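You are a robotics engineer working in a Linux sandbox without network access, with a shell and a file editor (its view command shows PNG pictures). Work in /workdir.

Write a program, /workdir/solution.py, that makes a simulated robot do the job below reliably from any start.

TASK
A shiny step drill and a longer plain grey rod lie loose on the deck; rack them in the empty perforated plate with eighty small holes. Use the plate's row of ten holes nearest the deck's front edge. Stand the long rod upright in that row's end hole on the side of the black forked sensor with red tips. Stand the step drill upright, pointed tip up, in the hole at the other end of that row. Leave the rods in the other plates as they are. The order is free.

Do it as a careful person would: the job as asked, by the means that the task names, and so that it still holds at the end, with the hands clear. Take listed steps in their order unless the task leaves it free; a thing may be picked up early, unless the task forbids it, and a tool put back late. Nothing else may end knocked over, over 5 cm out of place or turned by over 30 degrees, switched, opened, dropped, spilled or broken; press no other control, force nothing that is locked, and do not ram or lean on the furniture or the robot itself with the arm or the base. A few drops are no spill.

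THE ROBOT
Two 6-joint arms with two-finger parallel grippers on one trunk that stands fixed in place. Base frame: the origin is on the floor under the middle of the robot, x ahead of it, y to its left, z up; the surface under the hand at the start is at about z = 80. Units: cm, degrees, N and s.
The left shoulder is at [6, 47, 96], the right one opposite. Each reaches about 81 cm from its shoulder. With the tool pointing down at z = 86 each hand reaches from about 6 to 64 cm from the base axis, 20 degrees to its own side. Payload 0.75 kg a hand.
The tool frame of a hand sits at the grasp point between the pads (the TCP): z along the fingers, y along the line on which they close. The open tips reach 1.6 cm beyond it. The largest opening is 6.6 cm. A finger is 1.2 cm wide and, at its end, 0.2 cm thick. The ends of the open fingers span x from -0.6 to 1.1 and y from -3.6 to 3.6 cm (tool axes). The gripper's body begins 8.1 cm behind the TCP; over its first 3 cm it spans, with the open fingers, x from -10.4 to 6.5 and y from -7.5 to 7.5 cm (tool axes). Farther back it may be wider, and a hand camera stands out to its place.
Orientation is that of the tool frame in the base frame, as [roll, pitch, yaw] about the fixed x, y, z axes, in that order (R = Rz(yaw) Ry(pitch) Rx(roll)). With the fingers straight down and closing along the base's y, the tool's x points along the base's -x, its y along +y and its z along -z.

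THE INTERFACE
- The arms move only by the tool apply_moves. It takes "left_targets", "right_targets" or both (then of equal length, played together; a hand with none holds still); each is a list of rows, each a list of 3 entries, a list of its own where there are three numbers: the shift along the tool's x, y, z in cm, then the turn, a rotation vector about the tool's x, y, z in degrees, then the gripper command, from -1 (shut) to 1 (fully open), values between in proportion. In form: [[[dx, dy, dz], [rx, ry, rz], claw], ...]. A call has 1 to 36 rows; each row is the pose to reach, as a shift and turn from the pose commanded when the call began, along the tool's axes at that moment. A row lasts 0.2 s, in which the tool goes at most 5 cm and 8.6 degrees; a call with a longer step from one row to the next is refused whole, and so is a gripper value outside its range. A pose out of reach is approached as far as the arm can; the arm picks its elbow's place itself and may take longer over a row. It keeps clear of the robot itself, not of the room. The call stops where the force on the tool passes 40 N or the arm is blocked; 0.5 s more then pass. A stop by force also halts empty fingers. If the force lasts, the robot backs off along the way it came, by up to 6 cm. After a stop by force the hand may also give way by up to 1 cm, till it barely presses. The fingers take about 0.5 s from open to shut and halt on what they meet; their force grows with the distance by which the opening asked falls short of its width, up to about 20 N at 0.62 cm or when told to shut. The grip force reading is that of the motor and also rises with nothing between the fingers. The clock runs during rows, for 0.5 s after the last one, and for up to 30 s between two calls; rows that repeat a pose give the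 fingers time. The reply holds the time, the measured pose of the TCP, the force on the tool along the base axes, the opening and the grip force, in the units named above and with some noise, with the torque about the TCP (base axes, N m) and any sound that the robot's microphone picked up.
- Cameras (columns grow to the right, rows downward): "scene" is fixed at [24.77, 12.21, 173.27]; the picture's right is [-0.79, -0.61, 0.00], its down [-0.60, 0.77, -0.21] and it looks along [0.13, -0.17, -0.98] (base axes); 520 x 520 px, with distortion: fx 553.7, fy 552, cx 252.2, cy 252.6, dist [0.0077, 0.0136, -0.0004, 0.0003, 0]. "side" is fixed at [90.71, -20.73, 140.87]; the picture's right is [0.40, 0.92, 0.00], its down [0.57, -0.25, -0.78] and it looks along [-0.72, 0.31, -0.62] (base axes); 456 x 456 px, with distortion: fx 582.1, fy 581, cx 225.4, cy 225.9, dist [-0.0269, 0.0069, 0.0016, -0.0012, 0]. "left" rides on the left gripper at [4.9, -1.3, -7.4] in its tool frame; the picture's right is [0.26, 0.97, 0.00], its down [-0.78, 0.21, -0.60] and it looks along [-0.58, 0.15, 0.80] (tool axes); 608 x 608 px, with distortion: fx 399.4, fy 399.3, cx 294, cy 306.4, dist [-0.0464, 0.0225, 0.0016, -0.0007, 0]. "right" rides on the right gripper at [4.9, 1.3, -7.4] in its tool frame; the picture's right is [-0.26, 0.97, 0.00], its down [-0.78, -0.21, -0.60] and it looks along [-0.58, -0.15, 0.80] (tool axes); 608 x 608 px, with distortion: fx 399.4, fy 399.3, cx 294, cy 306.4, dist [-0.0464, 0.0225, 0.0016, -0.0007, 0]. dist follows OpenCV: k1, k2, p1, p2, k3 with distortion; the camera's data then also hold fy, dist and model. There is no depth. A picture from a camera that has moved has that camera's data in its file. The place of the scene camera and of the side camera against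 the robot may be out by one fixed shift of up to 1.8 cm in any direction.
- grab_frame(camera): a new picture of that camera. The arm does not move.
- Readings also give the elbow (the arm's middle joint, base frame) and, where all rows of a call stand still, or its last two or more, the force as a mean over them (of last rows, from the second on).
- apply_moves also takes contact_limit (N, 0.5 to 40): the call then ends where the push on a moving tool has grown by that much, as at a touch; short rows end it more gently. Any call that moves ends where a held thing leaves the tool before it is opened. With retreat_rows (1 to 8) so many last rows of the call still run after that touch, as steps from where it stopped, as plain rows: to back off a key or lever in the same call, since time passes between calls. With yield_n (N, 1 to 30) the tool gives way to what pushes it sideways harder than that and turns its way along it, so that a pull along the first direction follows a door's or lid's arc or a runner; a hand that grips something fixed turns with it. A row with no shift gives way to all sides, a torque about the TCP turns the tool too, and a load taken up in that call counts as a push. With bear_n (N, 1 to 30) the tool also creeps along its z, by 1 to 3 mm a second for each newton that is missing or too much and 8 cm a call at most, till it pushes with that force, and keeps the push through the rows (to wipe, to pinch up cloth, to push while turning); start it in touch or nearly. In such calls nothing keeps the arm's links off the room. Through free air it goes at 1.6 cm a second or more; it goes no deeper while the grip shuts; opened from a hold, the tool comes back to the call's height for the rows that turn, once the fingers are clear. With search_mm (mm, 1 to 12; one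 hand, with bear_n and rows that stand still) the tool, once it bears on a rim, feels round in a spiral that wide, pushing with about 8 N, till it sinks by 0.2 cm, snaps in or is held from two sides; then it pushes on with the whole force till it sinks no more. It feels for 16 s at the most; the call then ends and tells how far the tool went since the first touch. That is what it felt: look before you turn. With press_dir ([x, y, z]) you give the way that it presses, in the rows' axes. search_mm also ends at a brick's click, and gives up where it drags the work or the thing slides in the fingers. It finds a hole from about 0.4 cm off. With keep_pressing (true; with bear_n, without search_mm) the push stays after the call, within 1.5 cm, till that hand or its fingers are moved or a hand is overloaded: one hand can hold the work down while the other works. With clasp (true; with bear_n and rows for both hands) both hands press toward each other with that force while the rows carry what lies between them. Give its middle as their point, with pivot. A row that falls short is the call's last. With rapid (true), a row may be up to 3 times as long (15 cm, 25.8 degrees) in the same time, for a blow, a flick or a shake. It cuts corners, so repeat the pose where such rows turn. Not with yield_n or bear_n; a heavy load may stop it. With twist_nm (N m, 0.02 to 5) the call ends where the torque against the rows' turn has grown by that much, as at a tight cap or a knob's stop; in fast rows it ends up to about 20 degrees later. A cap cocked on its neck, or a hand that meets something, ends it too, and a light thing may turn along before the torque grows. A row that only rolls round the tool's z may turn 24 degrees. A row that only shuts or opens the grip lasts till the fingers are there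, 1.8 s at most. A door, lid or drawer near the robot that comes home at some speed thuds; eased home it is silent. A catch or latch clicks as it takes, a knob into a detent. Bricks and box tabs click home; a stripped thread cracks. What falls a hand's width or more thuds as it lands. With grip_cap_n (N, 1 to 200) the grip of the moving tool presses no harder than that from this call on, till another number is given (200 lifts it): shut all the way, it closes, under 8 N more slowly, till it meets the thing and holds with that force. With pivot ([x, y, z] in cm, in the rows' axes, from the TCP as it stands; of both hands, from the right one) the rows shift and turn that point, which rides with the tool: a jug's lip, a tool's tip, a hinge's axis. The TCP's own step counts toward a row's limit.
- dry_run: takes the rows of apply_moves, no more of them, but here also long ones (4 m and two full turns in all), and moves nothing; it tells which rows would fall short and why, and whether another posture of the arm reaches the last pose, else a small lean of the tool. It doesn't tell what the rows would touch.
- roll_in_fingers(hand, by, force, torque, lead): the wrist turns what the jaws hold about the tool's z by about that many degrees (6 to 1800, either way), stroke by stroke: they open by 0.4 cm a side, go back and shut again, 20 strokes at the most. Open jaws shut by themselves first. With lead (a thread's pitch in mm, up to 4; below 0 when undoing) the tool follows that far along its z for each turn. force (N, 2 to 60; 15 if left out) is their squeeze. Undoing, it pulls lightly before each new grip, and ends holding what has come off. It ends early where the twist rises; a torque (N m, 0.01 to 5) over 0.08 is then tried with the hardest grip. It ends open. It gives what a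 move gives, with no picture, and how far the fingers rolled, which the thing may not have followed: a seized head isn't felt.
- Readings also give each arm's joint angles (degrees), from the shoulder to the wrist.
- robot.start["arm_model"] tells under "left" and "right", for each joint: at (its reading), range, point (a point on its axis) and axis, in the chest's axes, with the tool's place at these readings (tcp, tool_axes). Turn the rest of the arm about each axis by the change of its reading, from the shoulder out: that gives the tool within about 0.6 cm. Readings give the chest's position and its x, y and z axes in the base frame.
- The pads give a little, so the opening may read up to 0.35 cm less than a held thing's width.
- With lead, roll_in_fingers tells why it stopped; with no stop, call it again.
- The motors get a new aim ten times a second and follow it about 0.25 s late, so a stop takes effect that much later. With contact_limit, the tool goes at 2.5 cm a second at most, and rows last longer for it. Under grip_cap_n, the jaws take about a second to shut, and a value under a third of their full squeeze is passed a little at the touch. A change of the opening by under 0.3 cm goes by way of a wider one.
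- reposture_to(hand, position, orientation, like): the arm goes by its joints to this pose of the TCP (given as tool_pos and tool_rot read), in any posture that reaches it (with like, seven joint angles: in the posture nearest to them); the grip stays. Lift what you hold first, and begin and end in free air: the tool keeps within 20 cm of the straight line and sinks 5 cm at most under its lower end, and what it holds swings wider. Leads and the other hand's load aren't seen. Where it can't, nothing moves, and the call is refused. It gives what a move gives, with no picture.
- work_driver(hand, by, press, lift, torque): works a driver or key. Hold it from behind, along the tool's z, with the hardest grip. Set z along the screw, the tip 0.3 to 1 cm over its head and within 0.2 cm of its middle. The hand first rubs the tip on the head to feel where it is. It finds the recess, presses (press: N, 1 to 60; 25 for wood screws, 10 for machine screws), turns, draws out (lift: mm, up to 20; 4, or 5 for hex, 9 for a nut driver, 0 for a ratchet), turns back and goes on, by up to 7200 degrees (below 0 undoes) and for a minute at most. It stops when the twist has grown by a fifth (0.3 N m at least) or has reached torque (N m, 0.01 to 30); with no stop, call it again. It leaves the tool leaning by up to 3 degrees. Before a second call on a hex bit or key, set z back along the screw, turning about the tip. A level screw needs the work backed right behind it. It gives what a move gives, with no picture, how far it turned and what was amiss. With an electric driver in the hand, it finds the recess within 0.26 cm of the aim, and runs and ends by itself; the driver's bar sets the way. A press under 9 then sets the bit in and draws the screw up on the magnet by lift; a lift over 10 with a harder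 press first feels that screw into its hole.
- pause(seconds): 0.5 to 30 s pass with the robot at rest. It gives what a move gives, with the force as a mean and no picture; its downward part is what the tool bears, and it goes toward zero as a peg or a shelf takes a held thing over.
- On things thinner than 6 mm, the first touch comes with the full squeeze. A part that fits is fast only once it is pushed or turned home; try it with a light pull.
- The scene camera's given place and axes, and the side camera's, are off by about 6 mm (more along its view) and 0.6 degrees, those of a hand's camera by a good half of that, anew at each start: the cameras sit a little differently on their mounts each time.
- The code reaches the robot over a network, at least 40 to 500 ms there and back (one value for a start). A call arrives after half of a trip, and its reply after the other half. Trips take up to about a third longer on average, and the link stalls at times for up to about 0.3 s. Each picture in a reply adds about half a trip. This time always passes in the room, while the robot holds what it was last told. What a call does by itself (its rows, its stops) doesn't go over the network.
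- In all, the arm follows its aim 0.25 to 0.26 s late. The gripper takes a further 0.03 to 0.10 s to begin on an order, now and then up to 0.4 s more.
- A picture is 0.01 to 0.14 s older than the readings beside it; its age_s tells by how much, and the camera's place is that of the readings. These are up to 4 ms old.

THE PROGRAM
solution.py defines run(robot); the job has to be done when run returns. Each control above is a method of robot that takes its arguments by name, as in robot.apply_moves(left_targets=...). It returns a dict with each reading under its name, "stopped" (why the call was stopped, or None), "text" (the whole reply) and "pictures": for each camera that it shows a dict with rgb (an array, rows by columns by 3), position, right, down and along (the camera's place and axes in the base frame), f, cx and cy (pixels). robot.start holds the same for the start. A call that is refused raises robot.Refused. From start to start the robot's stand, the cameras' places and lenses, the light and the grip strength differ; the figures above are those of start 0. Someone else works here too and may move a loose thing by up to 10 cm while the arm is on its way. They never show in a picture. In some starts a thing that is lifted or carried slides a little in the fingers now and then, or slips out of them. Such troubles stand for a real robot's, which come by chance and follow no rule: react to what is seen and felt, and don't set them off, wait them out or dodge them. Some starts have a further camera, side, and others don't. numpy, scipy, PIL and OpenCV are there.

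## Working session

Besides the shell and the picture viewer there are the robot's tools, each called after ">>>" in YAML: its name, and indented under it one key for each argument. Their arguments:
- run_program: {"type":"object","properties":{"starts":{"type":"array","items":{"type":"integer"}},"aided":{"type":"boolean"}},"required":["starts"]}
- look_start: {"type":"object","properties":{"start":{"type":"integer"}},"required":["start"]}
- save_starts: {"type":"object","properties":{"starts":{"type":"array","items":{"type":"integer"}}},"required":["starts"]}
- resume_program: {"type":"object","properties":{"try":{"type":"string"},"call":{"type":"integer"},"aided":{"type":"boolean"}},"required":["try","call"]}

Start 0 reads:
clock: 0.0
left_tool_pos: [33.52, 11.37, 103.92]
left_tool_rot: [179.4, -0.4, 179.9]
left_wrist_force: [0.4, -0.5, -0.3]
left_moment: [0.01, -0.02, 0.01]
left_finger_gap: 6.6
left_grip_force: 0.0
left_joint angles: [52.3, 18.8, 0.0, 68.5, 0.0, 93.4, 52.2]
left_elbow: [15.4, 34.91, 122.51]
right_tool_pos: [26.04, -12.8, 110.32]
right_tool_rot: [-179.5, -0.3, -179.9]
right_wrist_force: [-0.4, -0.1, -0.7]
right_moment: [-0.01, 0.01, 0.01]
right_finger_gap: 6.6
right_grip_force: 0.0
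right_joint angles: [59.6, 8.6, 0.0, 70.8, 0.0, 101.2, 59.5]
right_elbow: [11.21, -38.0, 124.79]
chest position: [0.01, 0.01, 96.01]
chest axes: [[1.0, 0.0, 0.0], [0.0, 1.0, 0.0], [0.0, 0.0, 1.0]]
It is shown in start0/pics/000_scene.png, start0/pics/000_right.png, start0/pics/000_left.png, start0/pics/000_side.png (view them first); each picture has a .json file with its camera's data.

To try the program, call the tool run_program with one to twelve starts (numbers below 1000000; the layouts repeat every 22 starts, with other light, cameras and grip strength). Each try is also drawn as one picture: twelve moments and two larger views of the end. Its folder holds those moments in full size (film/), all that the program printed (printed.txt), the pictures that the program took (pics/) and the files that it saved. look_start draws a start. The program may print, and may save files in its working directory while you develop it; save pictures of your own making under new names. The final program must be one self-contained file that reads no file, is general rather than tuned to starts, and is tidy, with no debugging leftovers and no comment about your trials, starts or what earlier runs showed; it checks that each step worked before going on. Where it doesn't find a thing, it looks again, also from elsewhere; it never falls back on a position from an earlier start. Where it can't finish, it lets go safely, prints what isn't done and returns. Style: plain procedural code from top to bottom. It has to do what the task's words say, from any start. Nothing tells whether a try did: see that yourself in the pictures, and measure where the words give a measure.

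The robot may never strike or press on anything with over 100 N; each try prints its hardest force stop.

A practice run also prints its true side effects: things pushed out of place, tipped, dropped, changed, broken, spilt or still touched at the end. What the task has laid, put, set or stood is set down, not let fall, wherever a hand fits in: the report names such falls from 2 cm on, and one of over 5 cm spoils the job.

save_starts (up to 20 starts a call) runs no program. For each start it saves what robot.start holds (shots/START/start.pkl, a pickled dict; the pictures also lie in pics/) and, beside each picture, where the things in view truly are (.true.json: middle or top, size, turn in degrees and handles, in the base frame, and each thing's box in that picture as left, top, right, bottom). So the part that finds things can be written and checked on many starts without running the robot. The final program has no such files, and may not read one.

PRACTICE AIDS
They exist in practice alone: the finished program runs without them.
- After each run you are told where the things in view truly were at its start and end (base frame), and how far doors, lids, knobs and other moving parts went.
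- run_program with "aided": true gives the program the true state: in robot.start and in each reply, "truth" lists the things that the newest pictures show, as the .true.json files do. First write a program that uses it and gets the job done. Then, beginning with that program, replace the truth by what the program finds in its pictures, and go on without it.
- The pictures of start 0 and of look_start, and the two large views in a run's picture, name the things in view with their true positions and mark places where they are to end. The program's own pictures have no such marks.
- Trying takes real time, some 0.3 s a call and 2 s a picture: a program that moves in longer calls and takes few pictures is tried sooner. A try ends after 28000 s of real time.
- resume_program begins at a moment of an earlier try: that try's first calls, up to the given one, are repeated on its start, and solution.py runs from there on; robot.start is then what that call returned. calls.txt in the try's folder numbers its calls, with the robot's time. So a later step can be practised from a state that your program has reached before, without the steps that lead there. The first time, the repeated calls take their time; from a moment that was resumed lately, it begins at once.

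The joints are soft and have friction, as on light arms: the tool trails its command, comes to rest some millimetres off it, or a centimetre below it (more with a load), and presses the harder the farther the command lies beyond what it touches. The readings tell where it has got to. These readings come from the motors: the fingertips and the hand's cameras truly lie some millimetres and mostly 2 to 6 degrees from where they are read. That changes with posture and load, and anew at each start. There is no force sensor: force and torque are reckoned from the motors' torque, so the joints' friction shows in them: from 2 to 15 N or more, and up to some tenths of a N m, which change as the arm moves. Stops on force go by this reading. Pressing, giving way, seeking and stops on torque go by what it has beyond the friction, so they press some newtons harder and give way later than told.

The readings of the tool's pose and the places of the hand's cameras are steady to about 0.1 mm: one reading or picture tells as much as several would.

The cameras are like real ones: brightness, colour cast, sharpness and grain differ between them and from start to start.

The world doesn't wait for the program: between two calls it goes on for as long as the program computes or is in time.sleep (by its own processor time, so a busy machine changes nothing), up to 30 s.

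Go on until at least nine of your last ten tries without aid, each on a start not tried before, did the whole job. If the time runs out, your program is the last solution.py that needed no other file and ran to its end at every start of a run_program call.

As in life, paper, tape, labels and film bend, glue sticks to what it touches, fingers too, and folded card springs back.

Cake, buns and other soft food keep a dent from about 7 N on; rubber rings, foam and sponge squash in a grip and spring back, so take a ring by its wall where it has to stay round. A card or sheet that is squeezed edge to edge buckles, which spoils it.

```bash
cd /workdir; ls -laR . | head -50; cat start0/pics/*.json; nproc; free -g; python3 -c "import cv2, scipy, numpy; print(cv2.__version__, scipy.__version__, numpy.__version__)"
```

```text
.:
total 16
drwxr-xr-x  4 agent agent 4096 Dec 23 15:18 .
drwxr-xr-x 22 root  root  4096 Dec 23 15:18 ..
drwxr-xr-x  2 agent agent 4096 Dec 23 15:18 pics
drwxr-xr-x  3 agent agent 4096 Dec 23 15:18 start0

./pics:
total 8
drwxr-xr-x 2 agent agent 4096 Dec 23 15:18 .
drwxr-xr-x 4 agent agent 4096 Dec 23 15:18 ..

./start0:
total 12
drwxr-xr-x 3 agent agent 4096 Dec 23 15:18 .
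drwxr-xr-x 4 agent agent 4096 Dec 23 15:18 ..
drwxr-xr-x 2 agent agent 4096 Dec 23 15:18 pics

./start0/pics:
total 1508
drwxr-xr-x 2 agent agent   4096 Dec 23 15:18 .
drwxr-xr-x 3 agent agent   4096 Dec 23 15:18 ..
-rw-r--r-- 1 agent agent    271 Jan  1  1970 000_left.json
-rw-r--r-- 1 agent agent 443235 Jan  1  1970 000_left.png
-rw-r--r-- 1 agent agent    277 Jan  1  1970 000_right.json
-rw-r--r-- 1 agent agent 427924 Jan  1  1970 000_right.png
-rw-r--r-- 1 agent agent    275 Jan  1  1970 000_scene.json
-rw-r--r-- 1 agent agent 376852 Jan  1  1970 000_scene.png
-rw-r--r-- 1 agent agent    271 Jan  1  1970 000_side.json
-rw-r--r-- 1 agent agent 260408 Jan  1  1970 000_side.png
{"position": [28.7, 9.96, 111.44], "right": [-0.255, 0.9668, 0.012], "down": [0.7794, 0.1983, 0.5943], "along": [0.5722, 0.1609, -0.8042], "f": 399.4, "cx": 294.0, "cy": 306.4, "fy": 399.3, "dist": [-0.0464, 0.0225, 0.0016, -0.0007, 0], "model": "radial", "age_s": 0.022}{"position": [21.17, -11.48, 117.76], "right": [0.2531, 0.9675, -0.0087], "down": [0.7788, -0.1984, 0.595], "along": [0.5739, -0.1573, -0.8036], "f": 399.4, "cx": 294.0, "cy": 306.4, "fy": 399.3, "dist": [-0.0464, 0.0225, 0.0016, -0.0007, 0], "model": "radial", "age_s": 0.018}{"position": [24.77, 12.21, 173.27], "right": [-0.7914, -0.6112, 0.0], "down": [-0.5975, 0.7736, -0.2109], "along": [0.1289, -0.1669, -0.9775], "f": 553.7, "cx": 252.2, "cy": 252.6, "fy": 552.0, "dist": [0.0077, 0.0136, -0.0004, 0.0003, 0], "model": "radial", "age_s": 0.037}{"position": [90.71, -20.73, 140.87], "right": [0.4, 0.9165, 0.0], "down": [0.569, -0.2483, -0.7839], "along": [-0.7185, 0.3136, -0.6208], "f": 582.1, "cx": 225.4, "cy": 225.9, "fy": 581.0, "dist": [-0.0269, 0.0069, 0.0016, -0.0012, 0], "model": "radial", "age_s": 0.049}2
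               total        used        free      shared  buff/cache   available
Mem:               3           0           3           0           0           3
Swap:              0           0           0
4.12.0 1.16.1 2.3.5
```

View /workdir/start0/pics/000_scene.png

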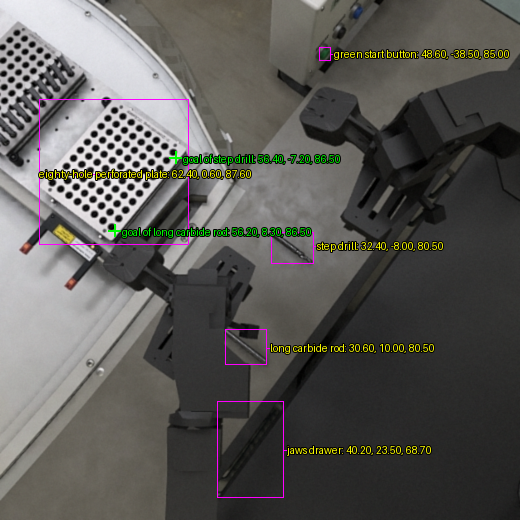

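View /workdir/start0/pics/000_right.png

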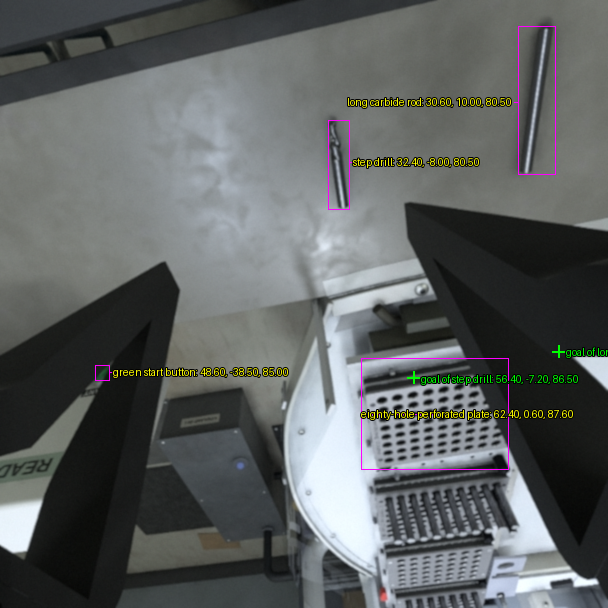

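View /workdir/start0/pics/000_left.png

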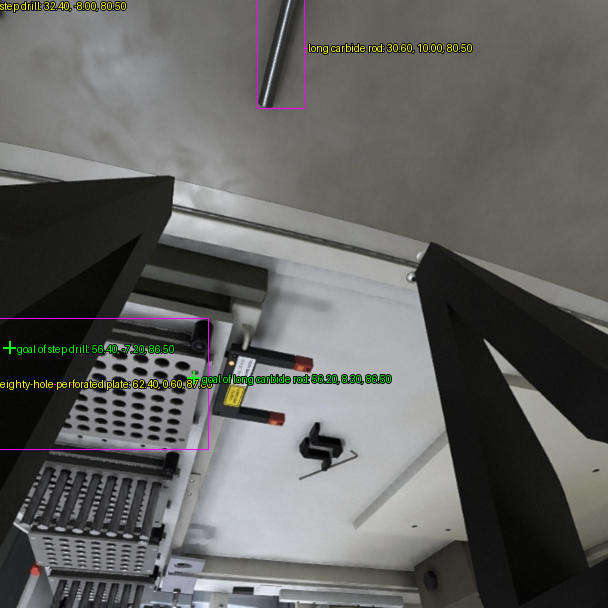

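View /workdir/start0/pics/000_side.png

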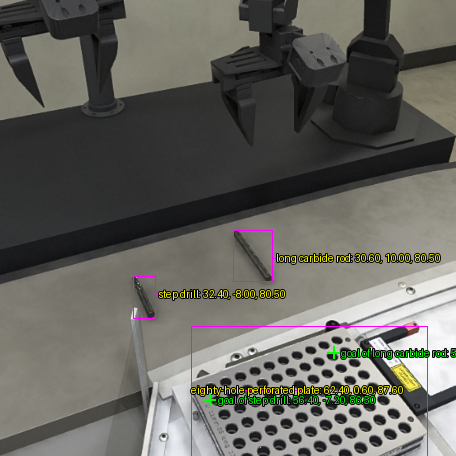

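>>> save_starts:
  starts: [0,1,2,3,4,5,6,7,8,9,10,11]

```text
shots/0: start.pkl, pics/000_scene.true.json, pics/000_right.true.json, pics/000_left.true.json, pics/000_side.true.json
shots/1: start.pkl, pics/000_scene.true.json, pics/000_right.true.json, pics/000_left.true.json, pics/000_side.true.json
shots/2: start.pkl, pics/000_scene.true.json, pics/000_right.true.json, pics/000_left.true.json, pics/000_side.true.json
shots/3: start.pkl, pics/000_scene.true.json, pics/000_right.true.json, pics/000_left.true.json, pics/000_side.true.json
shots/4: start.pkl, pics/000_scene.true.json, pics/000_right.true.json, pics/000_left.true.json, pics/000_side.true.json
shots/5: start.pkl, pics/000_scene.true.json, pics/000_right.true.json, pics/000_left.true.json, pics/000_side.true.json
shots/6: start.pkl, pics/000_scene.true.json, pics/000_right.true.json, pics/000_left.true.json, pics/000_side.true.json
shots/7: start.pkl, pics/000_scene.true.json, pics/000_right.true.json, pics/000_left.true.json, pics/000_side.true.json
shots/8: start.pkl, pics/000_scene.true.json, pics/000_right.true.json, pics/000_left.true.json, pics/000_side.true.json
shots/9: start.pkl, pics/000_scene.true.json, pics/000_right.true.json, pics/000_left.true.json, pics/000_side.true.json
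shots/10: start.pkl, pics/000_scene.true.json, pics/000_right.true.json, pics/000_left.true.json, pics/000_side.true.json
shots/11: start.pkl, pics/000_scene.true.json, pics/000_right.true.json, pics/000_left.true.json, pics/000_side.true.json
```

```bash
cd /workdir; ls -R shots/0; cat shots/0/pics/*.true.json; python3 -c "
import pickle
d=pickle.load(open('shots/0/start.pkl','rb'))
for k,v in d.items():
    if k=='pictures':
        for c,p in v.items():
            print(c,{a:(b.shape if hasattr(b,'shape') else b) for a,b in p.items()})
    else: print(k,repr(v))
"
```

```text
shots/0:
pics
start.pkl

shots/0/pics:
000_left.json
000_left.png
000_left.true.json
000_right.json
000_right.png
000_right.true.json
000_scene.json
000_scene.png
000_scene.true.json
000_side.json
000_side.png
000_side.true.json
{"time_s": 0.0, "things": [{"name": "long carbide rod", "centre": [30.6, 10.0, 80.5], "size": [1.1, 1.1, 11.8], "yaw": -90.0, "tilt": 90, "foot_top_z": [80.0, 81.1], "box": [257, -12, 304, 108]}, {"name": "plate D row 1 hole 1", "top": [56.2, 8.3, 86.5], "size": [1.2, 1.2], "yaw": -89.0}, {"name": "step drill", "centre": [32.4, -8.0, 80.5], "size": [1.1, 1.1, 8.2], "yaw": -90.0, "tilt": 90, "foot_top_z": [80.0, 81.1], "box": [-25, -11, -2, 20]}, {"name": "plate D row 1 hole 10", "top": [56.4, -7.2, 86.5], "size": [1.2, 1.2], "yaw": -89.0}, {"name": "eighty-hole perforated plate", "centre": [62.4, 0.6, 87.6], "size": [19.0, 15.0, 2.8], "yaw": -89.0, "tilt": 0, "foot_top_z": [86.2, 89.0], "box": [-26, 318, 208, 449]}, {"name": "jaws drawer", "centre": [40.2, 23.5, 68.7], "handles": [[16.8, 23.5, 71.9]], "moves": "slides", "axis": [-1.0, 0.0, 0.0], "now": 0.0, "shut_open": [0.0, 42.0]}, {"name": "green start button", "centre": [48.6, -38.5, 85.0], "handles": [[48.0, -38.5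, 85.0]], "moves": "slides", "axis": [1.0, 0.0, 0.0], "now": -0.0, "shut_open": [0.0, 0.4]}]}{"time_s": 0.0, "things": [{"name": "long carbide rod", "centre": [30.6, 10.0, 80.5], "size": [1.1, 1.1, 11.8], "yaw": -90.0, "tilt": 90, "foot_top_z": [80.0, 81.1], "box": [518, 26, 555, 174]}, {"name": "plate D row 1 hole 1", "top": [56.2, 8.3, 86.5], "size": [1.2, 1.2], "yaw": -89.0}, {"name": "step drill", "centre": [32.4, -8.0, 80.5], "size": [1.1, 1.1, 8.2], "yaw": -90.0, "tilt": 90, "foot_top_z": [80.0, 81.1], "box": [328, 120, 349, 209]}, {"name": "plate D row 1 hole 10", "top": [56.4, -7.2, 86.5], "size": [1.2, 1.2], "yaw": -89.0}, {"name": "eighty-hole perforated plate", "centre": [62.4, 0.6, 87.6], "size": [19.0, 15.0, 2.8], "yaw": -89.0, "tilt": 0, "foot_top_z": [86.2, 89.0], "box": [361, 358, 508, 469]}, {"name": "jaws drawer", "centre": [40.2, 23.5, 68.7], "handles": [[16.8, 23.5, 71.9]], "moves": "slides", "axis": [-1.0, 0.0, 0.0], "now": 0.0, "shut_open": [0.0, 42.0]}, {"name": "green start button", "centre": [48.6, -38.5, 85.0], "handles": [[48.0, -38.5, 85.0]], "moves": "slides", "axis": [1.0, 0.0, 0.0], "now": -0.0, "shut_open": [0.0, 0.4], "box": [95, 365, 109, 380]}]}{"time_s": 0.0, "things": [{"name": "long carbide rod", "centre": [30.6, 10.0, 80.5], "size": [1.1, 1.1, 11.8], "yaw": -90.0, "tilt": 90, "foot_top_z": [80.0, 81.1], "box": [225, 329, 266, 364]}, {"name": "plate D row 1 hole 1", "top": [56.2, 8.3, 86.5], "size": [1.2, 1.2], "yaw": -89.0}, {"name": "step drill", "centre": [32.4, -8.0, 80.5], "size": [1.1, 1.1, 8.2], "yaw": -90.0, "tilt": 90, "foot_top_z": [80.0, 81.1], "box": [271, 232, 313, 263]}, {"name": "plate D row 1 hole 10", "top": [56.4, -7.2, 86.5], "size": [1.2, 1.2], "yaw": -89.0}, {"name": "eighty-hole perforated plate", "centre": [62.4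, 0.6, 87.6], "size": [19.0, 15.0, 2.8], "yaw": -89.0, "tilt": 0, "foot_top_z": [86.2, 89.0], "box": [39, 99, 188, 244]}, {"name": "jaws drawer", "centre": [40.2, 23.5, 68.7], "handles": [[16.8, 23.5, 71.9]], "moves": "slides", "axis": [-1.0, 0.0, 0.0], "now": 0.0, "shut_open": [0.0, 42.0], "box": [217, 401, 283, 497]}, {"name": "green start button", "centre": [48.6, -38.5, 85.0], "handles": [[48.0, -38.5, 85.0]], "moves": "slides", "axis": [1.0, 0.0, 0.0], "now": -0.0, "shut_open": [0.0, 0.4], "box": [319, 47, 330, 60]}]}{"time_s": 0.0, "things": [{"name": "long carbide rod", "centre": [30.6, 10.0, 80.5], "size": [1.1, 1.1, 11.8], "yaw": -90.0, "tilt": 90, "foot_top_z": [80.0, 81.1], "box": [233, 230, 272, 281]}, {"name": "plate D row 1 hole 1", "top": [56.2, 8.3, 86.5], "size": [1.2, 1.2], "yaw": -89.0}, {"name": "step drill", "centre": [32.4, -8.0, 80.5], "size": [1.1, 1.1, 8.2], "yaw": -90.0, "tilt": 90, "foot_top_z": [80.0, 81.1], "box": [133, 276, 155, 318]}, {"name": "plate D row 1 hole 10", "top": [56.4, -7.2, 86.5], "size": [1.2, 1.2], "yaw": -89.0}, {"name": "eighty-hole perforated plate", "centre": [62.4, 0.6, 87.6], "size": [19.0, 15.0, 2.8], "yaw": -89.0, "tilt": 0, "foot_top_z": [86.2, 89.0], "box": [191, 326, 427, 460]}, {"name": "jaws drawer", "centre": [40.2, 23.5, 68.7], "handles": [[16.8, 23.5, 71.9]], "moves": "slides", "axis": [-1.0, 0.0, 0.0], "now": 0.0, "shut_open": [0.0, 42.0]}, {"name": "green start button", "centre": [48.6, -38.5, 85.0], "handles": [[48.0, -38.5, 85.0]], "moves": "slides", "axis": [1.0, 0.0, 0.0], "now": -0.0, "shut_open": [0.0, 0.4]}]}stopped None
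text 'clock: 0.0\nleft_tool_pos: [33.52, 11.37, 103.92]\nleft_tool_rot: [179.4, -0.4, 179.9]\nleft_wrist_force: [0.4, -0.5, -0.3]\nleft_moment: [0.01, -0.02, 0.01]\nleft_finger_gap: 6.6\nleft_grip_force: 0.0\nleft_joint angles: [52.3, 18.8, 0.0, 68.5, 0.0, 93.4, 52.2]\nleft_elbow: [15.4, 34.91, 122.51]\nright_tool_pos: [26.04, -12.8, 110.32]\nright_tool_rot: [-179.5, -0.3, -179.9]\nright_wrist_force: [-0.4, -0.1, -0.7]\nright_moment: [-0.01, 0.01, 0.01]\nright_finger_gap: 6.6\nright_grip_force: 0.0\nright_joint angles: [59.6, 8.6, 0.0, 70.8, 0.0, 101.2, 59.5]\nright_elbow: [11.21, -38.0, 124.79]\nchest position: [0.01, 0.01, 96.01]\nchest axes: [[1.0, 0.0, 0.0], [0.0, 1.0, 0.0], [0.0, 0.0, 1.0]]'
clock 0.0
left_tool_pos [33.52, 11.37, 103.92]
left_tool_rot [179.4, -0.4, 179.9]
left_wrist_force [0.4, -0.5, -0.3]
left_moment [0.01, -0.02, 0.01]
left_finger_gap 6.6
left_grip_force 0.0
left_joint angles [52.3, 18.8, 0.0, 68.5, 0.0, 93.4, 52.2]
left_elbow [15.4, 34.91, 122.51]
right_tool_pos [26.04, -12.8, 110.32]
right_tool_rot [-179.5, -0.3, -179.9]
right_wrist_force [-0.4, -0.1, -0.7]
right_moment [-0.01, 0.01, 0.01]
right_finger_gap 6.6
right_grip_force 0.0
right_joint angles [59.6, 8.6, 0.0, 70.8, 0.0, 101.2, 59.5]
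right_elbow [11.21, -38.0, 124.79]
chest position [0.01, 0.01, 96.01]
chest axes [[1.0, 0.0, 0.0], [0.0, 1.0, 0.0], [0.0, 0.0, 1.0]]
scene {'position': (3,), 'right': (3,), 'down': (3,), 'along': (3,), 'f': 553.7, 'cx': 252.2, 'cy': 252.6, 'fy': 552.0, 'dist': (5,), 'model': 'radial', 'age_s': 0.037, 'rgb': (520, 520, 3)}
right {'position': (3,), 'right': (3,), 'down': (3,), 'along': (3,), 'f': 399.4, 'cx': 294.0, 'cy': 306.4, 'fy': 399.3, 'dist': (5,), 'model': 'radial', 'age_s': 0.018, 'rgb': (608, 608, 3)}
left {'position': (3,), 'right': (3,), 'down': (3,), 'along': (3,), 'f': 399.4, 'cx': 294.0, 'cy': 306.4, 'fy': 399.3, 'dist': (5,), 'model': 'radial', 'age_s': 0.022, 'rgb': (608, 608, 3)}
side {'position': (3,), 'right': (3,), 'down': (3,), 'along': (3,), 'f': 582.1, 'cx': 225.4, 'cy': 225.9, 'fy': 581.0, 'dist': (5,), 'model': 'radial', 'age_s': 0.049, 'rgb': (456, 456, 3)}
arm_model {'left': {'at': [52.32, 18.81, 0.0, 68.47, 0.01, 93.44, 52.18], 'range': [[-175.0, 175.0], [-104.0, 70.0], [0.0, 0.0], [2.0, 178.0], [-175.0, 175.0], [-105.0, 126.0], [-175.0, 175.0]], 'point': [[6.0, 47.0, -4.81], [6.0, 47.0, 0.0], [6.0, 47.0, 0.0], [15.36, 34.88, 26.48], [27.57, 19.07, 27.43], [33.68, 11.17, 27.9], [33.6, 11.27, 17.43]], 'axis': [[0.0, 0.0, -1.0], [0.7914, 0.6113, 0.0], [0.0, 0.0, 0.0], [0.7914, 0.6113, 0.0], [-0.6106, 0.7905, -0.0474], [0.7914, 0.6113, -0.0002], [0.0078, -0.0098, 0.9999]], 'slides': [False, False, False, False, False, False, False], 'tcp': [33.53, 11.36, 7.93], 'tool_axes': [[-1.0, 0.0015, 0.007], [0.0016, 1.0, 0.0098], [-0.007, 0.0098, -0.9999]]}, 'right': {'at': [59.62, 8.6, 0.0, 70.8, 0.04, 101.22, 59.46], 'range': [[-175.0, 175.0], [-104.0, 70.0], [0.0, 0.0], [2.0, 178.0], [-175.0, 175.0], [-105.0, 126.0], [-175.0, 175.0]], 'point': [[6.0, -47.0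, -4.8], [6.0, -47.0, 0.0], [6.0, -47.0, 0.0], [11.25, -38.05, 28.77], [21.19, -21.09, 32.45], [26.16, -12.61, 34.29], [26.1, -12.7, 23.82]], 'axis': [[0.0, 0.0, 1.0], [-0.8627, 0.5057, 0.0], [0.0, 0.0, 0.0], [-0.8627, 0.5057, 0.0], [0.4971, 0.848, 0.184], [-0.8628, 0.5056, 0.0007], [-0.0061, -0.0089, -0.9999]], 'slides': [False, False, False, False, False, False, False], 'tcp': [26.05, -12.79, 14.32], 'tool_axes': [[-1.0, -0.002, 0.0053], [-0.0021, 1.0, -0.0089], [-0.0053, -0.0089, -0.9999]]}}
```

>>> save_starts:
  starts: [12,13,14,15,16,17,18,19,20,21]

```text
shots/12: start.pkl, pics/000_scene.true.json, pics/000_right.true.json, pics/000_left.true.json, pics/000_side.true.json
shots/13: start.pkl, pics/000_scene.true.json, pics/000_right.true.json, pics/000_left.true.json, pics/000_side.true.json
shots/14: start.pkl, pics/000_scene.true.json, pics/000_right.true.json, pics/000_left.true.json, pics/000_side.true.json
shots/15: start.pkl, pics/000_scene.true.json, pics/000_right.true.json, pics/000_left.true.json, pics/000_side.true.json
shots/16: start.pkl, pics/000_scene.true.json, pics/000_right.true.json, pics/000_left.true.json, pics/000_side.true.json
shots/17: start.pkl, pics/000_scene.true.json, pics/000_right.true.json, pics/000_left.true.json, pics/000_side.true.json
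shots/18: start.pkl, pics/000_scene.true.json, pics/000_right.true.json, pics/000_left.true.json, pics/000_side.true.json
shots/19: start.pkl, pics/000_scene.true.json, pics/000_right.true.json, pics/000_left.true.json, pics/000_side.true.json
shots/20: start.pkl, pics/000_scene.true.json, pics/000_right.true.json, pics/000_left.true.json, pics/000_side.true.json
shots/21: start.pkl, pics/000_scene.true.json, pics/000_right.true.json, pics/000_left.true.json, pics/000_side.true.json
```

```bash
cd /workdir; mkdir -p dev; cat > dev/summ.py <<'E'
import pickle, json, glob, numpy as np
for s in range(22):
    d=pickle.load(open(f'shots/{s}/start.pkl','rb'))
    T={}
    for f in glob.glob(f'shots/{s}/pics/*.true.json'):
        for t in json.load(open(f))['things']: T[t['name']]=t
    print(s, list(d['pictures']), d['left_tool_pos'], d['right_tool_pos'], d['chest position'])
    for n,t in T.items():
        if 'drawer' in n or 'button' in n: continue
        print('    ',n,t.get('centre',t.get('top')),t.get('size'),t.get('yaw'),t.get('tilt'),t.get('foot_top_z'))
    p=d['pictures']['scene']; print('     scene',p['position'],p['along'],p['f'],p['rgb'].shape, d['pictures']['left']['f'],d['pictures']['left']['rgb'].shape)
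E
python3 dev/summ.py
```

```text
0 ['scene', 'right', 'left', 'side'] [33.52, 11.37, 103.92] [26.04, -12.8, 110.32] [0.01, 0.01, 96.01]
     long carbide rod [30.6, 10.0, 80.5] [1.1, 1.1, 11.8] -90.0 90 [80.0, 81.1]
     plate D row 1 hole 1 [56.2, 8.3, 86.5] [1.2, 1.2] -89.0 None None
     step drill [32.4, -8.0, 80.5] [1.1, 1.1, 8.2] -90.0 90 [80.0, 81.1]
     plate D row 1 hole 10 [56.4, -7.2, 86.5] [1.2, 1.2] -89.0 None None
     eighty-hole perforated plate [62.4, 0.6, 87.6] [19.0, 15.0, 2.8] -89.0 0 [86.2, 89.0]
     scene [ 24.77  12.21 173.27] [ 0.1289 -0.1669 -0.9775] 553.7 (520, 520, 3) 399.4 (608, 608, 3)
1 ['scene', 'right', 'left', 'side'] [34.93, 5.95, 103.86] [29.91, -19.07, 111.21] [0.01, -0.01, 96.0]
     long carbide rod [30.6, 0.0, 80.5] [1.1, 1.1, 11.8] -90.0 90 [80.0, 81.1]
     plate D row 1 hole 1 [56.2, -1.8, 86.5] [1.2, 1.2] -89.0 None None
     step drill [32.4, -18.0, 80.5] [1.1, 1.1, 8.2] -90.0 90 [80.0, 81.1]
     plate D row 1 hole 10 [56.4, -17.2, 86.5] [1.2, 1.2] -89.0 None None
     eighty-hole perforated plate [62.4, -9.4, 87.6] [19.0, 15.0, 2.8] -89.0 0 [86.2, 89.0]
     scene [ 48.78 -12.06 172.92] [-0.199   0.0889 -0.976 ] 532.9 (520, 520, 3) 399.4 (608, 608, 3)
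2 ['scene', 'right', 'left', 'side'] [27.03, 10.68, 109.76] [29.5, -19.65, 111.01] [-0.0, -0.01, 96.0]
     long carbide rod [30.6, 5.0, 80.5] [1.1, 1.1, 11.8] -90.0 90 [80.0, 81.1]
     plate D row 1 hole 1 [56.2, 3.2, 86.5] [1.2, 1.2] -89.0 None None
     step drill [32.4, -13.0, 80.5] [1.1, 1.1, 8.2] -90.0 90 [80.0, 81.1]
     plate D row 1 hole 10 [56.4, -12.2, 86.5] [1.2, 1.2] -89.0 None None
     eighty-hole perforated plate [62.4, -4.4, 87.6] [19.0, 15.0, 2.8] -89.0 0 [86.2, 89.0]
     scene [ 52.55 -11.29 171.08] [-0.2541  0.1378 -0.9573] 564.0 (520, 520, 3) 399.4 (608, 608, 3)
3 ['scene', 'right', 'left', 'side'] [31.94, 15.36, 103.98] [31.6, -16.0, 104.04] [-0.02, 0.02, 96.01]
     long carbide rod [30.6, 10.0, 80.5] [1.1, 1.1, 11.8] -90.0 90 [80.0, 81.1]
     plate D row 1 hole 1 [56.2, 8.3, 86.5] [1.2, 1.2] -89.0 None None
     step drill [32.4, -8.0, 80.5] [1.1, 1.1, 8.2] -90.0 90 [80.0, 81.1]
     plate D row 1 hole 10 [56.4, -7.2, 86.5] [1.2, 1.2] -89.0 None None
     eighty-hole perforated plate [62.4, 0.6, 87.6] [19.0, 15.0, 2.8] -89.0 0 [86.2, 89.0]
     scene [ 35.13  -4.54 174.49] [-0.0114  0.0786 -0.9968] 532.3 (520, 520, 3) 399.4 (608, 608, 3)
4 ['scene', 'right', 'left', 'side'] [34.89, 6.34, 103.81] [30.84, -17.42, 107.36] [-0.0, -0.01, 96.0]
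     long carbide rod [30.6, 0.0, 80.5] [1.1, 1.1, 11.8] -90.0 90 [80.0, 81.1]
     plate D row 1 hole 1 [56.2, -1.8, 86.5] [1.2, 1.2] -89.0 None None
     step drill [32.4, -18.0, 80.5] [1.1, 1.1, 8.2] -90.0 90 [80.0, 81.1]
     plate D row 1 hole 10 [56.4, -17.2, 86.5] [1.2, 1.2] -89.0 None None
     eighty-hole perforated plate [62.4, -9.4, 87.6] [19.0, 15.0, 2.8] -89.0 0 [86.2, 89.0]
     scene [  4.37   3.77 169.39] [ 0.3824 -0.1592 -0.9102] 494.5 (520, 520, 3) 399.4 (608, 608, 3)
5 ['scene', 'right', 'left', 'side'] [32.59, 13.98, 103.96] [32.46, -14.15, 104.0] [0.01, 0.01, 96.0]
     long carbide rod [30.6, 5.0, 80.5] [1.1, 1.1, 11.8] -90.0 90 [80.0, 81.1]
     plate D row 1 hole 1 [56.2, 3.3, 86.5] [1.2, 1.2] -89.0 None None
     step drill [32.4, -13.0, 80.5] [1.1, 1.1, 8.2] -90.0 90 [80.0, 81.1]
     plate D row 1 hole 10 [56.4, -12.2, 86.5] [1.2, 1.2] -89.0 None None
     eighty-hole perforated plate [62.4, -4.4, 87.6] [19.0, 15.0, 2.8] -89.0 0 [86.2, 89.0]
     scene [ 54.29  -6.6  171.86] [-0.284   0.0695 -0.9563] 573.2 (520, 520, 3) 399.4 (608, 608, 3)
6 ['scene', 'right', 'left', 'side'] [26.7, 11.35, 107.54] [27.7, -8.55, 108.99] [0.01, -0.0, 96.02]
     long carbide rod [30.6, 10.0, 80.5] [1.1, 1.1, 11.8] -90.0 90 [80.0, 81.1]
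     plate D row 1 hole 1 [56.2, 8.3, 86.5] [1.2, 1.2] -89.0 None None
     step drill [32.4, -8.0, 80.5] [1.1, 1.1, 8.2] -90.0 90 [80.0, 81.1]
     plate D row 1 hole 10 [56.4, -7.2, 86.5] [1.2, 1.2] -89.0 None None
     eighty-hole perforated plate [62.4, 0.6, 87.6] [19.0, 15.0, 2.8] -89.0 0 [86.2, 89.0]
     scene [ 52.76  -0.31 171.57] [-0.2707  0.0306 -0.9622] 576.6 (520, 520, 3) 399.4 (608, 608, 3)
7 ['scene', 'right', 'left', 'side'] [28.83, 3.45, 103.83] [33.94, -24.52, 110.63] [0.01, 0.01, 96.0]
     long carbide rod [30.6, 0.0, 80.5] [1.1, 1.1, 11.8] -90.0 90 [80.0, 81.1]
     plate D row 1 hole 1 [56.2, -1.8, 86.5] [1.2, 1.2] -89.0 None None
     step drill [32.4, -18.0, 80.5] [1.1, 1.1, 8.2] -90.0 90 [80.0, 81.1]
     plate D row 1 hole 10 [56.4, -17.2, 86.5] [1.2, 1.2] -89.0 None None
     eighty-hole perforated plate [62.4, -9.4, 87.6] [19.0, 15.0, 2.8] -89.0 0 [86.2, 89.0]
     scene [ 17.59 -17.34 172.57] [ 0.2257  0.1681 -0.9596] 562.2 (520, 520, 3) 399.4 (608, 608, 3)
8 ['scene', 'right', 'left', 'side'] [32.87, 13.24, 103.99] [32.52, -14.03, 103.95] [0.0, -0.0, 96.0]
     long carbide rod [30.6, 5.0, 80.5] [1.1, 1.1, 11.8] -90.0 90 [80.0, 81.1]
     plate D row 1 hole 1 [56.2, 3.3, 86.5] [1.2, 1.2] -89.0 None None
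     step drill [32.4, -13.0, 80.5] [1.1, 1.1, 8.2] -90.0 90 [80.0, 81.1]
     plate D row 1 hole 10 [56.4, -12.2, 86.5] [1.2, 1.2] -89.0 None None
     eighty-hole perforated plate [62.4, -4.4, 87.6] [19.0, 15.0, 2.8] -89.0 0 [86.2, 89.0]
     scene [ 21.3   -7.71 174.67] [ 0.1733  0.0786 -0.9817] 532.7 (520, 520, 3) 399.4 (608, 608, 3)
9 ['scene', 'right', 'left', 'side'] [33.56, 11.32, 103.95] [32.32, -14.41, 104.03] [-0.02, -0.01, 96.02]
     long carbide rod [30.6, 10.0, 80.5] [1.1, 1.1, 11.8] -90.0 90 [80.0, 81.1]
     plate D row 1 hole 1 [56.2, 8.3, 86.5] [1.2, 1.2] -89.0 None None
     step drill [32.4, -8.0, 80.5] [1.1, 1.1, 8.2] -90.0 90 [80.0, 81.1]
     plate D row 1 hole 10 [56.4, -7.2, 86.5] [1.2, 1.2] -89.0 None None
     eighty-hole perforated plate [62.4, 0.6, 87.6] [19.0, 15.0, 2.8] -89.0 0 [86.2, 89.0]
     scene [ 20.04   1.85 174.09] [ 0.1819 -0.0237 -0.983 ] 499.2 (520, 520, 3) 399.4 (608, 608, 3)
10 ['scene', 'right', 'left', 'side'] [34.48, 8.18, 103.91] [33.56, -25.05, 111.28] [-0.0, -0.0, 96.01]
     long carbide rod [30.6, 0.0, 80.5] [1.1, 1.1, 11.8] -90.0 90 [80.0, 81.1]
     plate D row 1 hole 1 [56.2, -1.8, 86.5] [1.2, 1.2] -89.0 None None
     step drill [32.4, -18.0, 80.5] [1.1, 1.1, 8.2] -90.0 90 [80.0, 81.1]
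     plate D row 1 hole 10 [56.4, -17.2, 86.5] [1.2, 1.2] -89.0 None None
     eighty-hole perforated plate [62.4, -9.4, 87.6] [19.0, 15.0, 2.8] -89.0 0 [86.2, 89.0]
     scene [ 10.8   -1.33 171.13] [ 0.2993 -0.1026 -0.9486] 478.2 (520, 520, 3) 399.4 (608, 608, 3)
11 ['scene', 'right', 'left', 'side'] [28.01, 7.68, 108.87] [30.59, -17.8, 106.48] [0.0, 0.01, 96.0]
     long carbide rod [30.6, 5.0, 80.5] [1.1, 1.1, 11.8] -90.0 90 [80.0, 81.1]
     plate D row 1 hole 1 [56.2, 3.3, 86.5] [1.2, 1.2] -89.0 None None
     step drill [32.4, -13.0, 80.5] [1.1, 1.1, 8.2] -90.0 90 [80.0, 81.1]
     plate D row 1 hole 10 [56.4, -12.2, 86.5] [1.2, 1.2] -89.0 None None
     eighty-hole perforated plate [62.4, -4.4, 87.6] [19.0, 15.0, 2.8] -89.0 0 [86.2, 89.0]
     scene [ 54.99 -12.79 170.17] [-0.285   0.1596 -0.9451] 574.8 (520, 520, 3) 399.4 (608, 608, 3)
12 ['scene', 'right', 'left', 'side'] [32.6, 13.89, 103.98] [27.7, -8.63, 106.83] [0.01, 0.0, 96.0]
     long carbide rod [30.6, 10.0, 80.5] [1.1, 1.1, 11.8] -90.0 90 [80.0, 81.1]
     plate D row 1 hole 1 [56.2, 8.2, 86.5] [1.2, 1.2] -89.0 None None
     step drill [32.4, -8.0, 80.5] [1.1, 1.1, 8.2] -90.0 90 [80.0, 81.1]
     plate D row 1 hole 10 [56.4, -7.2, 86.5] [1.2, 1.2] -89.0 None None
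     eighty-hole perforated plate [62.4, 0.6, 87.6] [19.0, 15.0, 2.8] -89.0 0 [86.2, 89.0]
     scene [ 45.98 -23.27 169.03] [-0.1151  0.3474 -0.9306] 570.4 (520, 520, 3) 399.4 (608, 608, 3)
13 ['scene', 'right', 'left', 'side'] [34.49, 7.99, 103.94] [41.4, -32.35, 106.69] [0.01, -0.01, 96.01]
     long carbide rod [30.6, 0.0, 80.5] [1.1, 1.1, 11.8] -90.0 90 [80.0, 81.1]
     plate D row 1 hole 1 [56.2, -1.8, 86.5] [1.2, 1.2] -89.0 None None
     step drill [32.4, -18.0, 80.5] [1.1, 1.1, 8.2] -90.0 90 [80.0, 81.1]
     plate D row 1 hole 10 [56.4, -17.2, 86.5] [1.2, 1.2] -89.0 None None
     eighty-hole perforated plate [62.4, -9.4, 87.6] [19.0, 15.0, 2.8] -89.0 0 [86.2, 89.0]
     cell light switch [48.1, -65.6, 85.2] None None None None
     thin carbide rod [78.6, -14.2, 90.7] [1.1, 1.1, 8.5] 169.0 0 [86.5, 95.0]
     scene [ 22.39 -10.29 174.31] [ 0.1422 -0.0368 -0.9892] 471.9 (520, 520, 3) 399.4 (608, 608, 3)
14 ['scene', 'right', 'left', 'side'] [28.11, 7.21, 108.59] [36.81, -19.86, 104.04] [-0.01, 0.01, 96.01]
     long carbide rod [30.6, 5.0, 80.5] [1.1, 1.1, 11.8] -90.0 90 [80.0, 81.1]
     plate D row 1 hole 1 [56.2, 3.2, 86.5] [1.2, 1.2] -89.0 None None
     step drill [32.4, -13.0, 80.5] [1.1, 1.1, 8.2] -90.0 90 [80.0, 81.1]
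     plate D row 1 hole 10 [56.4, -12.2, 86.5] [1.2, 1.2] -89.0 None None
     eighty-hole perforated plate [62.4, -4.4, 87.6] [19.0, 15.0, 2.8] -89.0 0 [86.2, 89.0]
     thin carbide rod [78.6, -12.6, 90.7] [1.1, 1.1, 8.5] -117.0 0 [86.5, 95.0]
     scene [ 46.54  -2.64 173.19] [-0.1711 -0.0204 -0.985 ] 574.8 (520, 520, 3) 399.4 (608, 608, 3)
15 ['scene', 'right', 'left', 'side'] [27.55, 9.29, 108.65] [32.02, -15.23, 104.08] [-0.02, 0.01, 95.99]
     long carbide rod [30.6, 10.0, 80.5] [1.1, 1.1, 11.8] -90.0 90 [80.0, 81.1]
     plate D row 1 hole 1 [56.2, 8.3, 86.5] [1.2, 1.2] -89.0 None None
     step drill [32.4, -8.0, 80.5] [1.1, 1.1, 8.2] -90.0 90 [80.0, 81.1]
     plate D row 1 hole 10 [56.4, -7.2, 86.5] [1.2, 1.2] -89.0 None None
     eighty-hole perforated plate [62.4, 0.6, 87.6] [19.0, 15.0, 2.8] -89.0 0 [86.2, 89.0]
     scene [ 45.    -6.02 173.81] [-0.1479  0.1085 -0.983 ] 570.0 (520, 520, 3) 399.4 (608, 608, 3)
16 ['scene', 'right', 'left', 'side'] [28.64, 4.43, 106.06] [32.96, -25.83, 108.0] [-0.01, 0.01, 96.01]
     long carbide rod [30.6, 0.0, 80.5] [1.1, 1.1, 11.8] -90.0 90 [80.0, 81.1]
     plate D row 1 hole 1 [56.2, -1.8, 86.5] [1.2, 1.2] -89.0 None None
     step drill [32.4, -18.0, 80.5] [1.1, 1.1, 8.2] -90.0 90 [80.0, 81.1]
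     plate D row 1 hole 10 [56.4, -17.2, 86.5] [1.2, 1.2] -89.0 None None
     eighty-hole perforated plate [62.4, -9.4, 87.6] [19.0, 15.0, 2.8] -89.0 0 [86.2, 89.0]
     scene [ 20.95 -17.83 173.24] [ 0.1812  0.1727 -0.9682] 530.7 (520, 520, 3) 399.4 (608, 608, 3)
17 ['scene', 'right', 'left', 'side'] [28.4, 6.11, 108.02] [29.7, -19.32, 109.86] [0.02, 0.0, 95.99]
     long carbide rod [30.6, 5.0, 80.5] [1.1, 1.1, 11.8] -90.0 90 [80.0, 81.1]
     plate D row 1 hole 1 [56.2, 3.2, 86.5] [1.2, 1.2] -89.0 None None
     step drill [32.4, -13.0, 80.5] [1.1, 1.1, 8.2] -90.0 90 [80.0, 81.1]
     plate D row 1 hole 10 [56.4, -12.2, 86.5] [1.2, 1.2] -89.0 None None
     eighty-hole perforated plate [62.4, -4.4, 87.6] [19.0, 15.0, 2.8] -89.0 0 [86.2, 89.0]
     scene [ 37.12  -6.56 174.48] [-0.0377  0.0551 -0.9978] 563.1 (520, 520, 3) 399.4 (608, 608, 3)
18 ['scene', 'right', 'left', 'side'] [32.39, 14.38, 104.04] [32.04, -15.0, 103.96] [0.0, 0.01, 95.99]
     long carbide rod [30.6, 10.0, 80.5] [1.1, 1.1, 11.8] -90.0 90 [80.0, 81.1]
     plate D row 1 hole 1 [56.2, 8.2, 86.5] [1.2, 1.2] -89.0 None None
     step drill [32.4, -8.0, 80.5] [1.1, 1.1, 8.2] -90.0 90 [80.0, 81.1]
     plate D row 1 hole 10 [56.4, -7.2, 86.5] [1.2, 1.2] -89.0 None None
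     eighty-hole perforated plate [62.4, 0.6, 87.6] [19.0, 15.0, 2.8] -89.0 0 [86.2, 89.0]
     scene [ 23.87  -2.38 174.18] [ 0.1413  0.0527 -0.9886] 511.7 (520, 520, 3) 399.4 (608, 608, 3)
19 ['scene', 'right', 'left', 'side'] [34.17, 9.4, 103.87] [30.75, -17.52, 109.96] [0.01, 0.01, 96.02]
     long carbide rod [30.6, 0.0, 80.5] [1.1, 1.1, 11.8] -90.0 90 [80.0, 81.1]
     plate D row 1 hole 1 [56.2, -1.8, 86.5] [1.2, 1.2] -89.0 None None
     step drill [32.4, -18.0, 80.5] [1.1, 1.1, 8.2] -90.0 90 [80.0, 81.1]
     plate D row 1 hole 10 [56.4, -17.2, 86.5] [1.2, 1.2] -89.0 None None
     eighty-hole perforated plate [62.4, -9.4, 87.6] [19.0, 15.0, 2.8] -89.0 0 [86.2, 89.0]
     scene [ 62.25  -9.01 169.28] [-0.3752  0.0651 -0.9247] 588.7 (520, 520, 3) 399.4 (608, 608, 3)
20 ['scene', 'right', 'left', 'side'] [28.25, 6.58, 106.44] [26.28, -12.32, 108.17] [0.02, 0.0, 96.01]
     long carbide rod [30.6, 5.0, 80.5] [1.1, 1.1, 11.8] -90.0 90 [80.0, 81.1]
     plate D row 1 hole 1 [56.2, 3.3, 86.5] [1.2, 1.2] -89.0 None None
     step drill [32.4, -13.0, 80.5] [1.1, 1.1, 8.2] -90.0 90 [80.0, 81.1]
     plate D row 1 hole 10 [56.4, -12.2, 86.5] [1.2, 1.2] -89.0 None None
     eighty-hole perforated plate [62.4, -4.4, 87.6] [19.0, 15.0, 2.8] -89.0 0 [86.2, 89.0]
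     scene [ 55.16  -5.43 170.97] [-0.3018  0.0517 -0.952 ] 580.7 (520, 520, 3) 399.4 (608, 608, 3)
21 ['scene', 'right', 'left', 'side'] [32.82, 13.32, 103.96] [34.97, -23.0, 104.01] [-0.01, -0.0, 96.0]
     long carbide rod [30.6, 5.0, 80.5] [1.1, 1.1, 11.8] -90.0 90 [80.0, 81.1]
     plate D row 1 hole 1 [56.2, 3.3, 86.5] [1.2, 1.2] -89.0 None None
     step drill [32.4, -13.0, 80.5] [1.1, 1.1, 8.2] -90.0 90 [80.0, 81.1]
     plate D row 1 hole 10 [56.4, -12.2, 86.5] [1.2, 1.2] -89.0 None None
     eighty-hole perforated plate [62.4, -4.4, 87.6] [19.0, 15.0, 2.8] -89.0 0 [86.2, 89.0]
     scene [  9.23  -2.14 171.03] [ 0.3289 -0.0325 -0.9438] 501.1 (520, 520, 3) 399.4 (608, 608, 3)
```

```bash
cd /workdir; cat > dev/mont.py <<'E'
import sys, cv2, numpy as np
def mont(files, out, cols=3, size=None):
    ims=[cv2.imread(f) if isinstance(f,str) else f for f in files]
    if size: ims=[cv2.resize(i,(size,int(size*i.shape[0]/i.shape[1])),interpolation=cv2.INTER_AREA if size<i.shape[1] else cv2.INTER_CUBIC) for i in ims]
    h=max(i.shape[0] for i in ims); w=max(i.shape[1] for i in ims)
    rows=(len(ims)+cols-1)//cols
    M=np.zeros((rows*h,cols*w,3),np.uint8)
    for k,i in enumerate(ims):
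        r,c=divmod(k,cols); M[r*h:r*h+i.shape[0],c*w:c*w+i.shape[1]]=i
    cv2.imwrite(out,M)
if __name__=='__main__':
    mont(sys.argv[4:],sys.argv[1],int(sys.argv[2]),int(sys.argv[3]) or None)
E
python3 dev/mont.py dev/m1.png 3 0 shots/{1,2,4,7,12,19}/pics/000_scene.png; python3 dev/mont.py dev/m2.png 3 0 shots/{1,2,4,7,12,19}/pics/000_side.png
```

```text
(no output)
```

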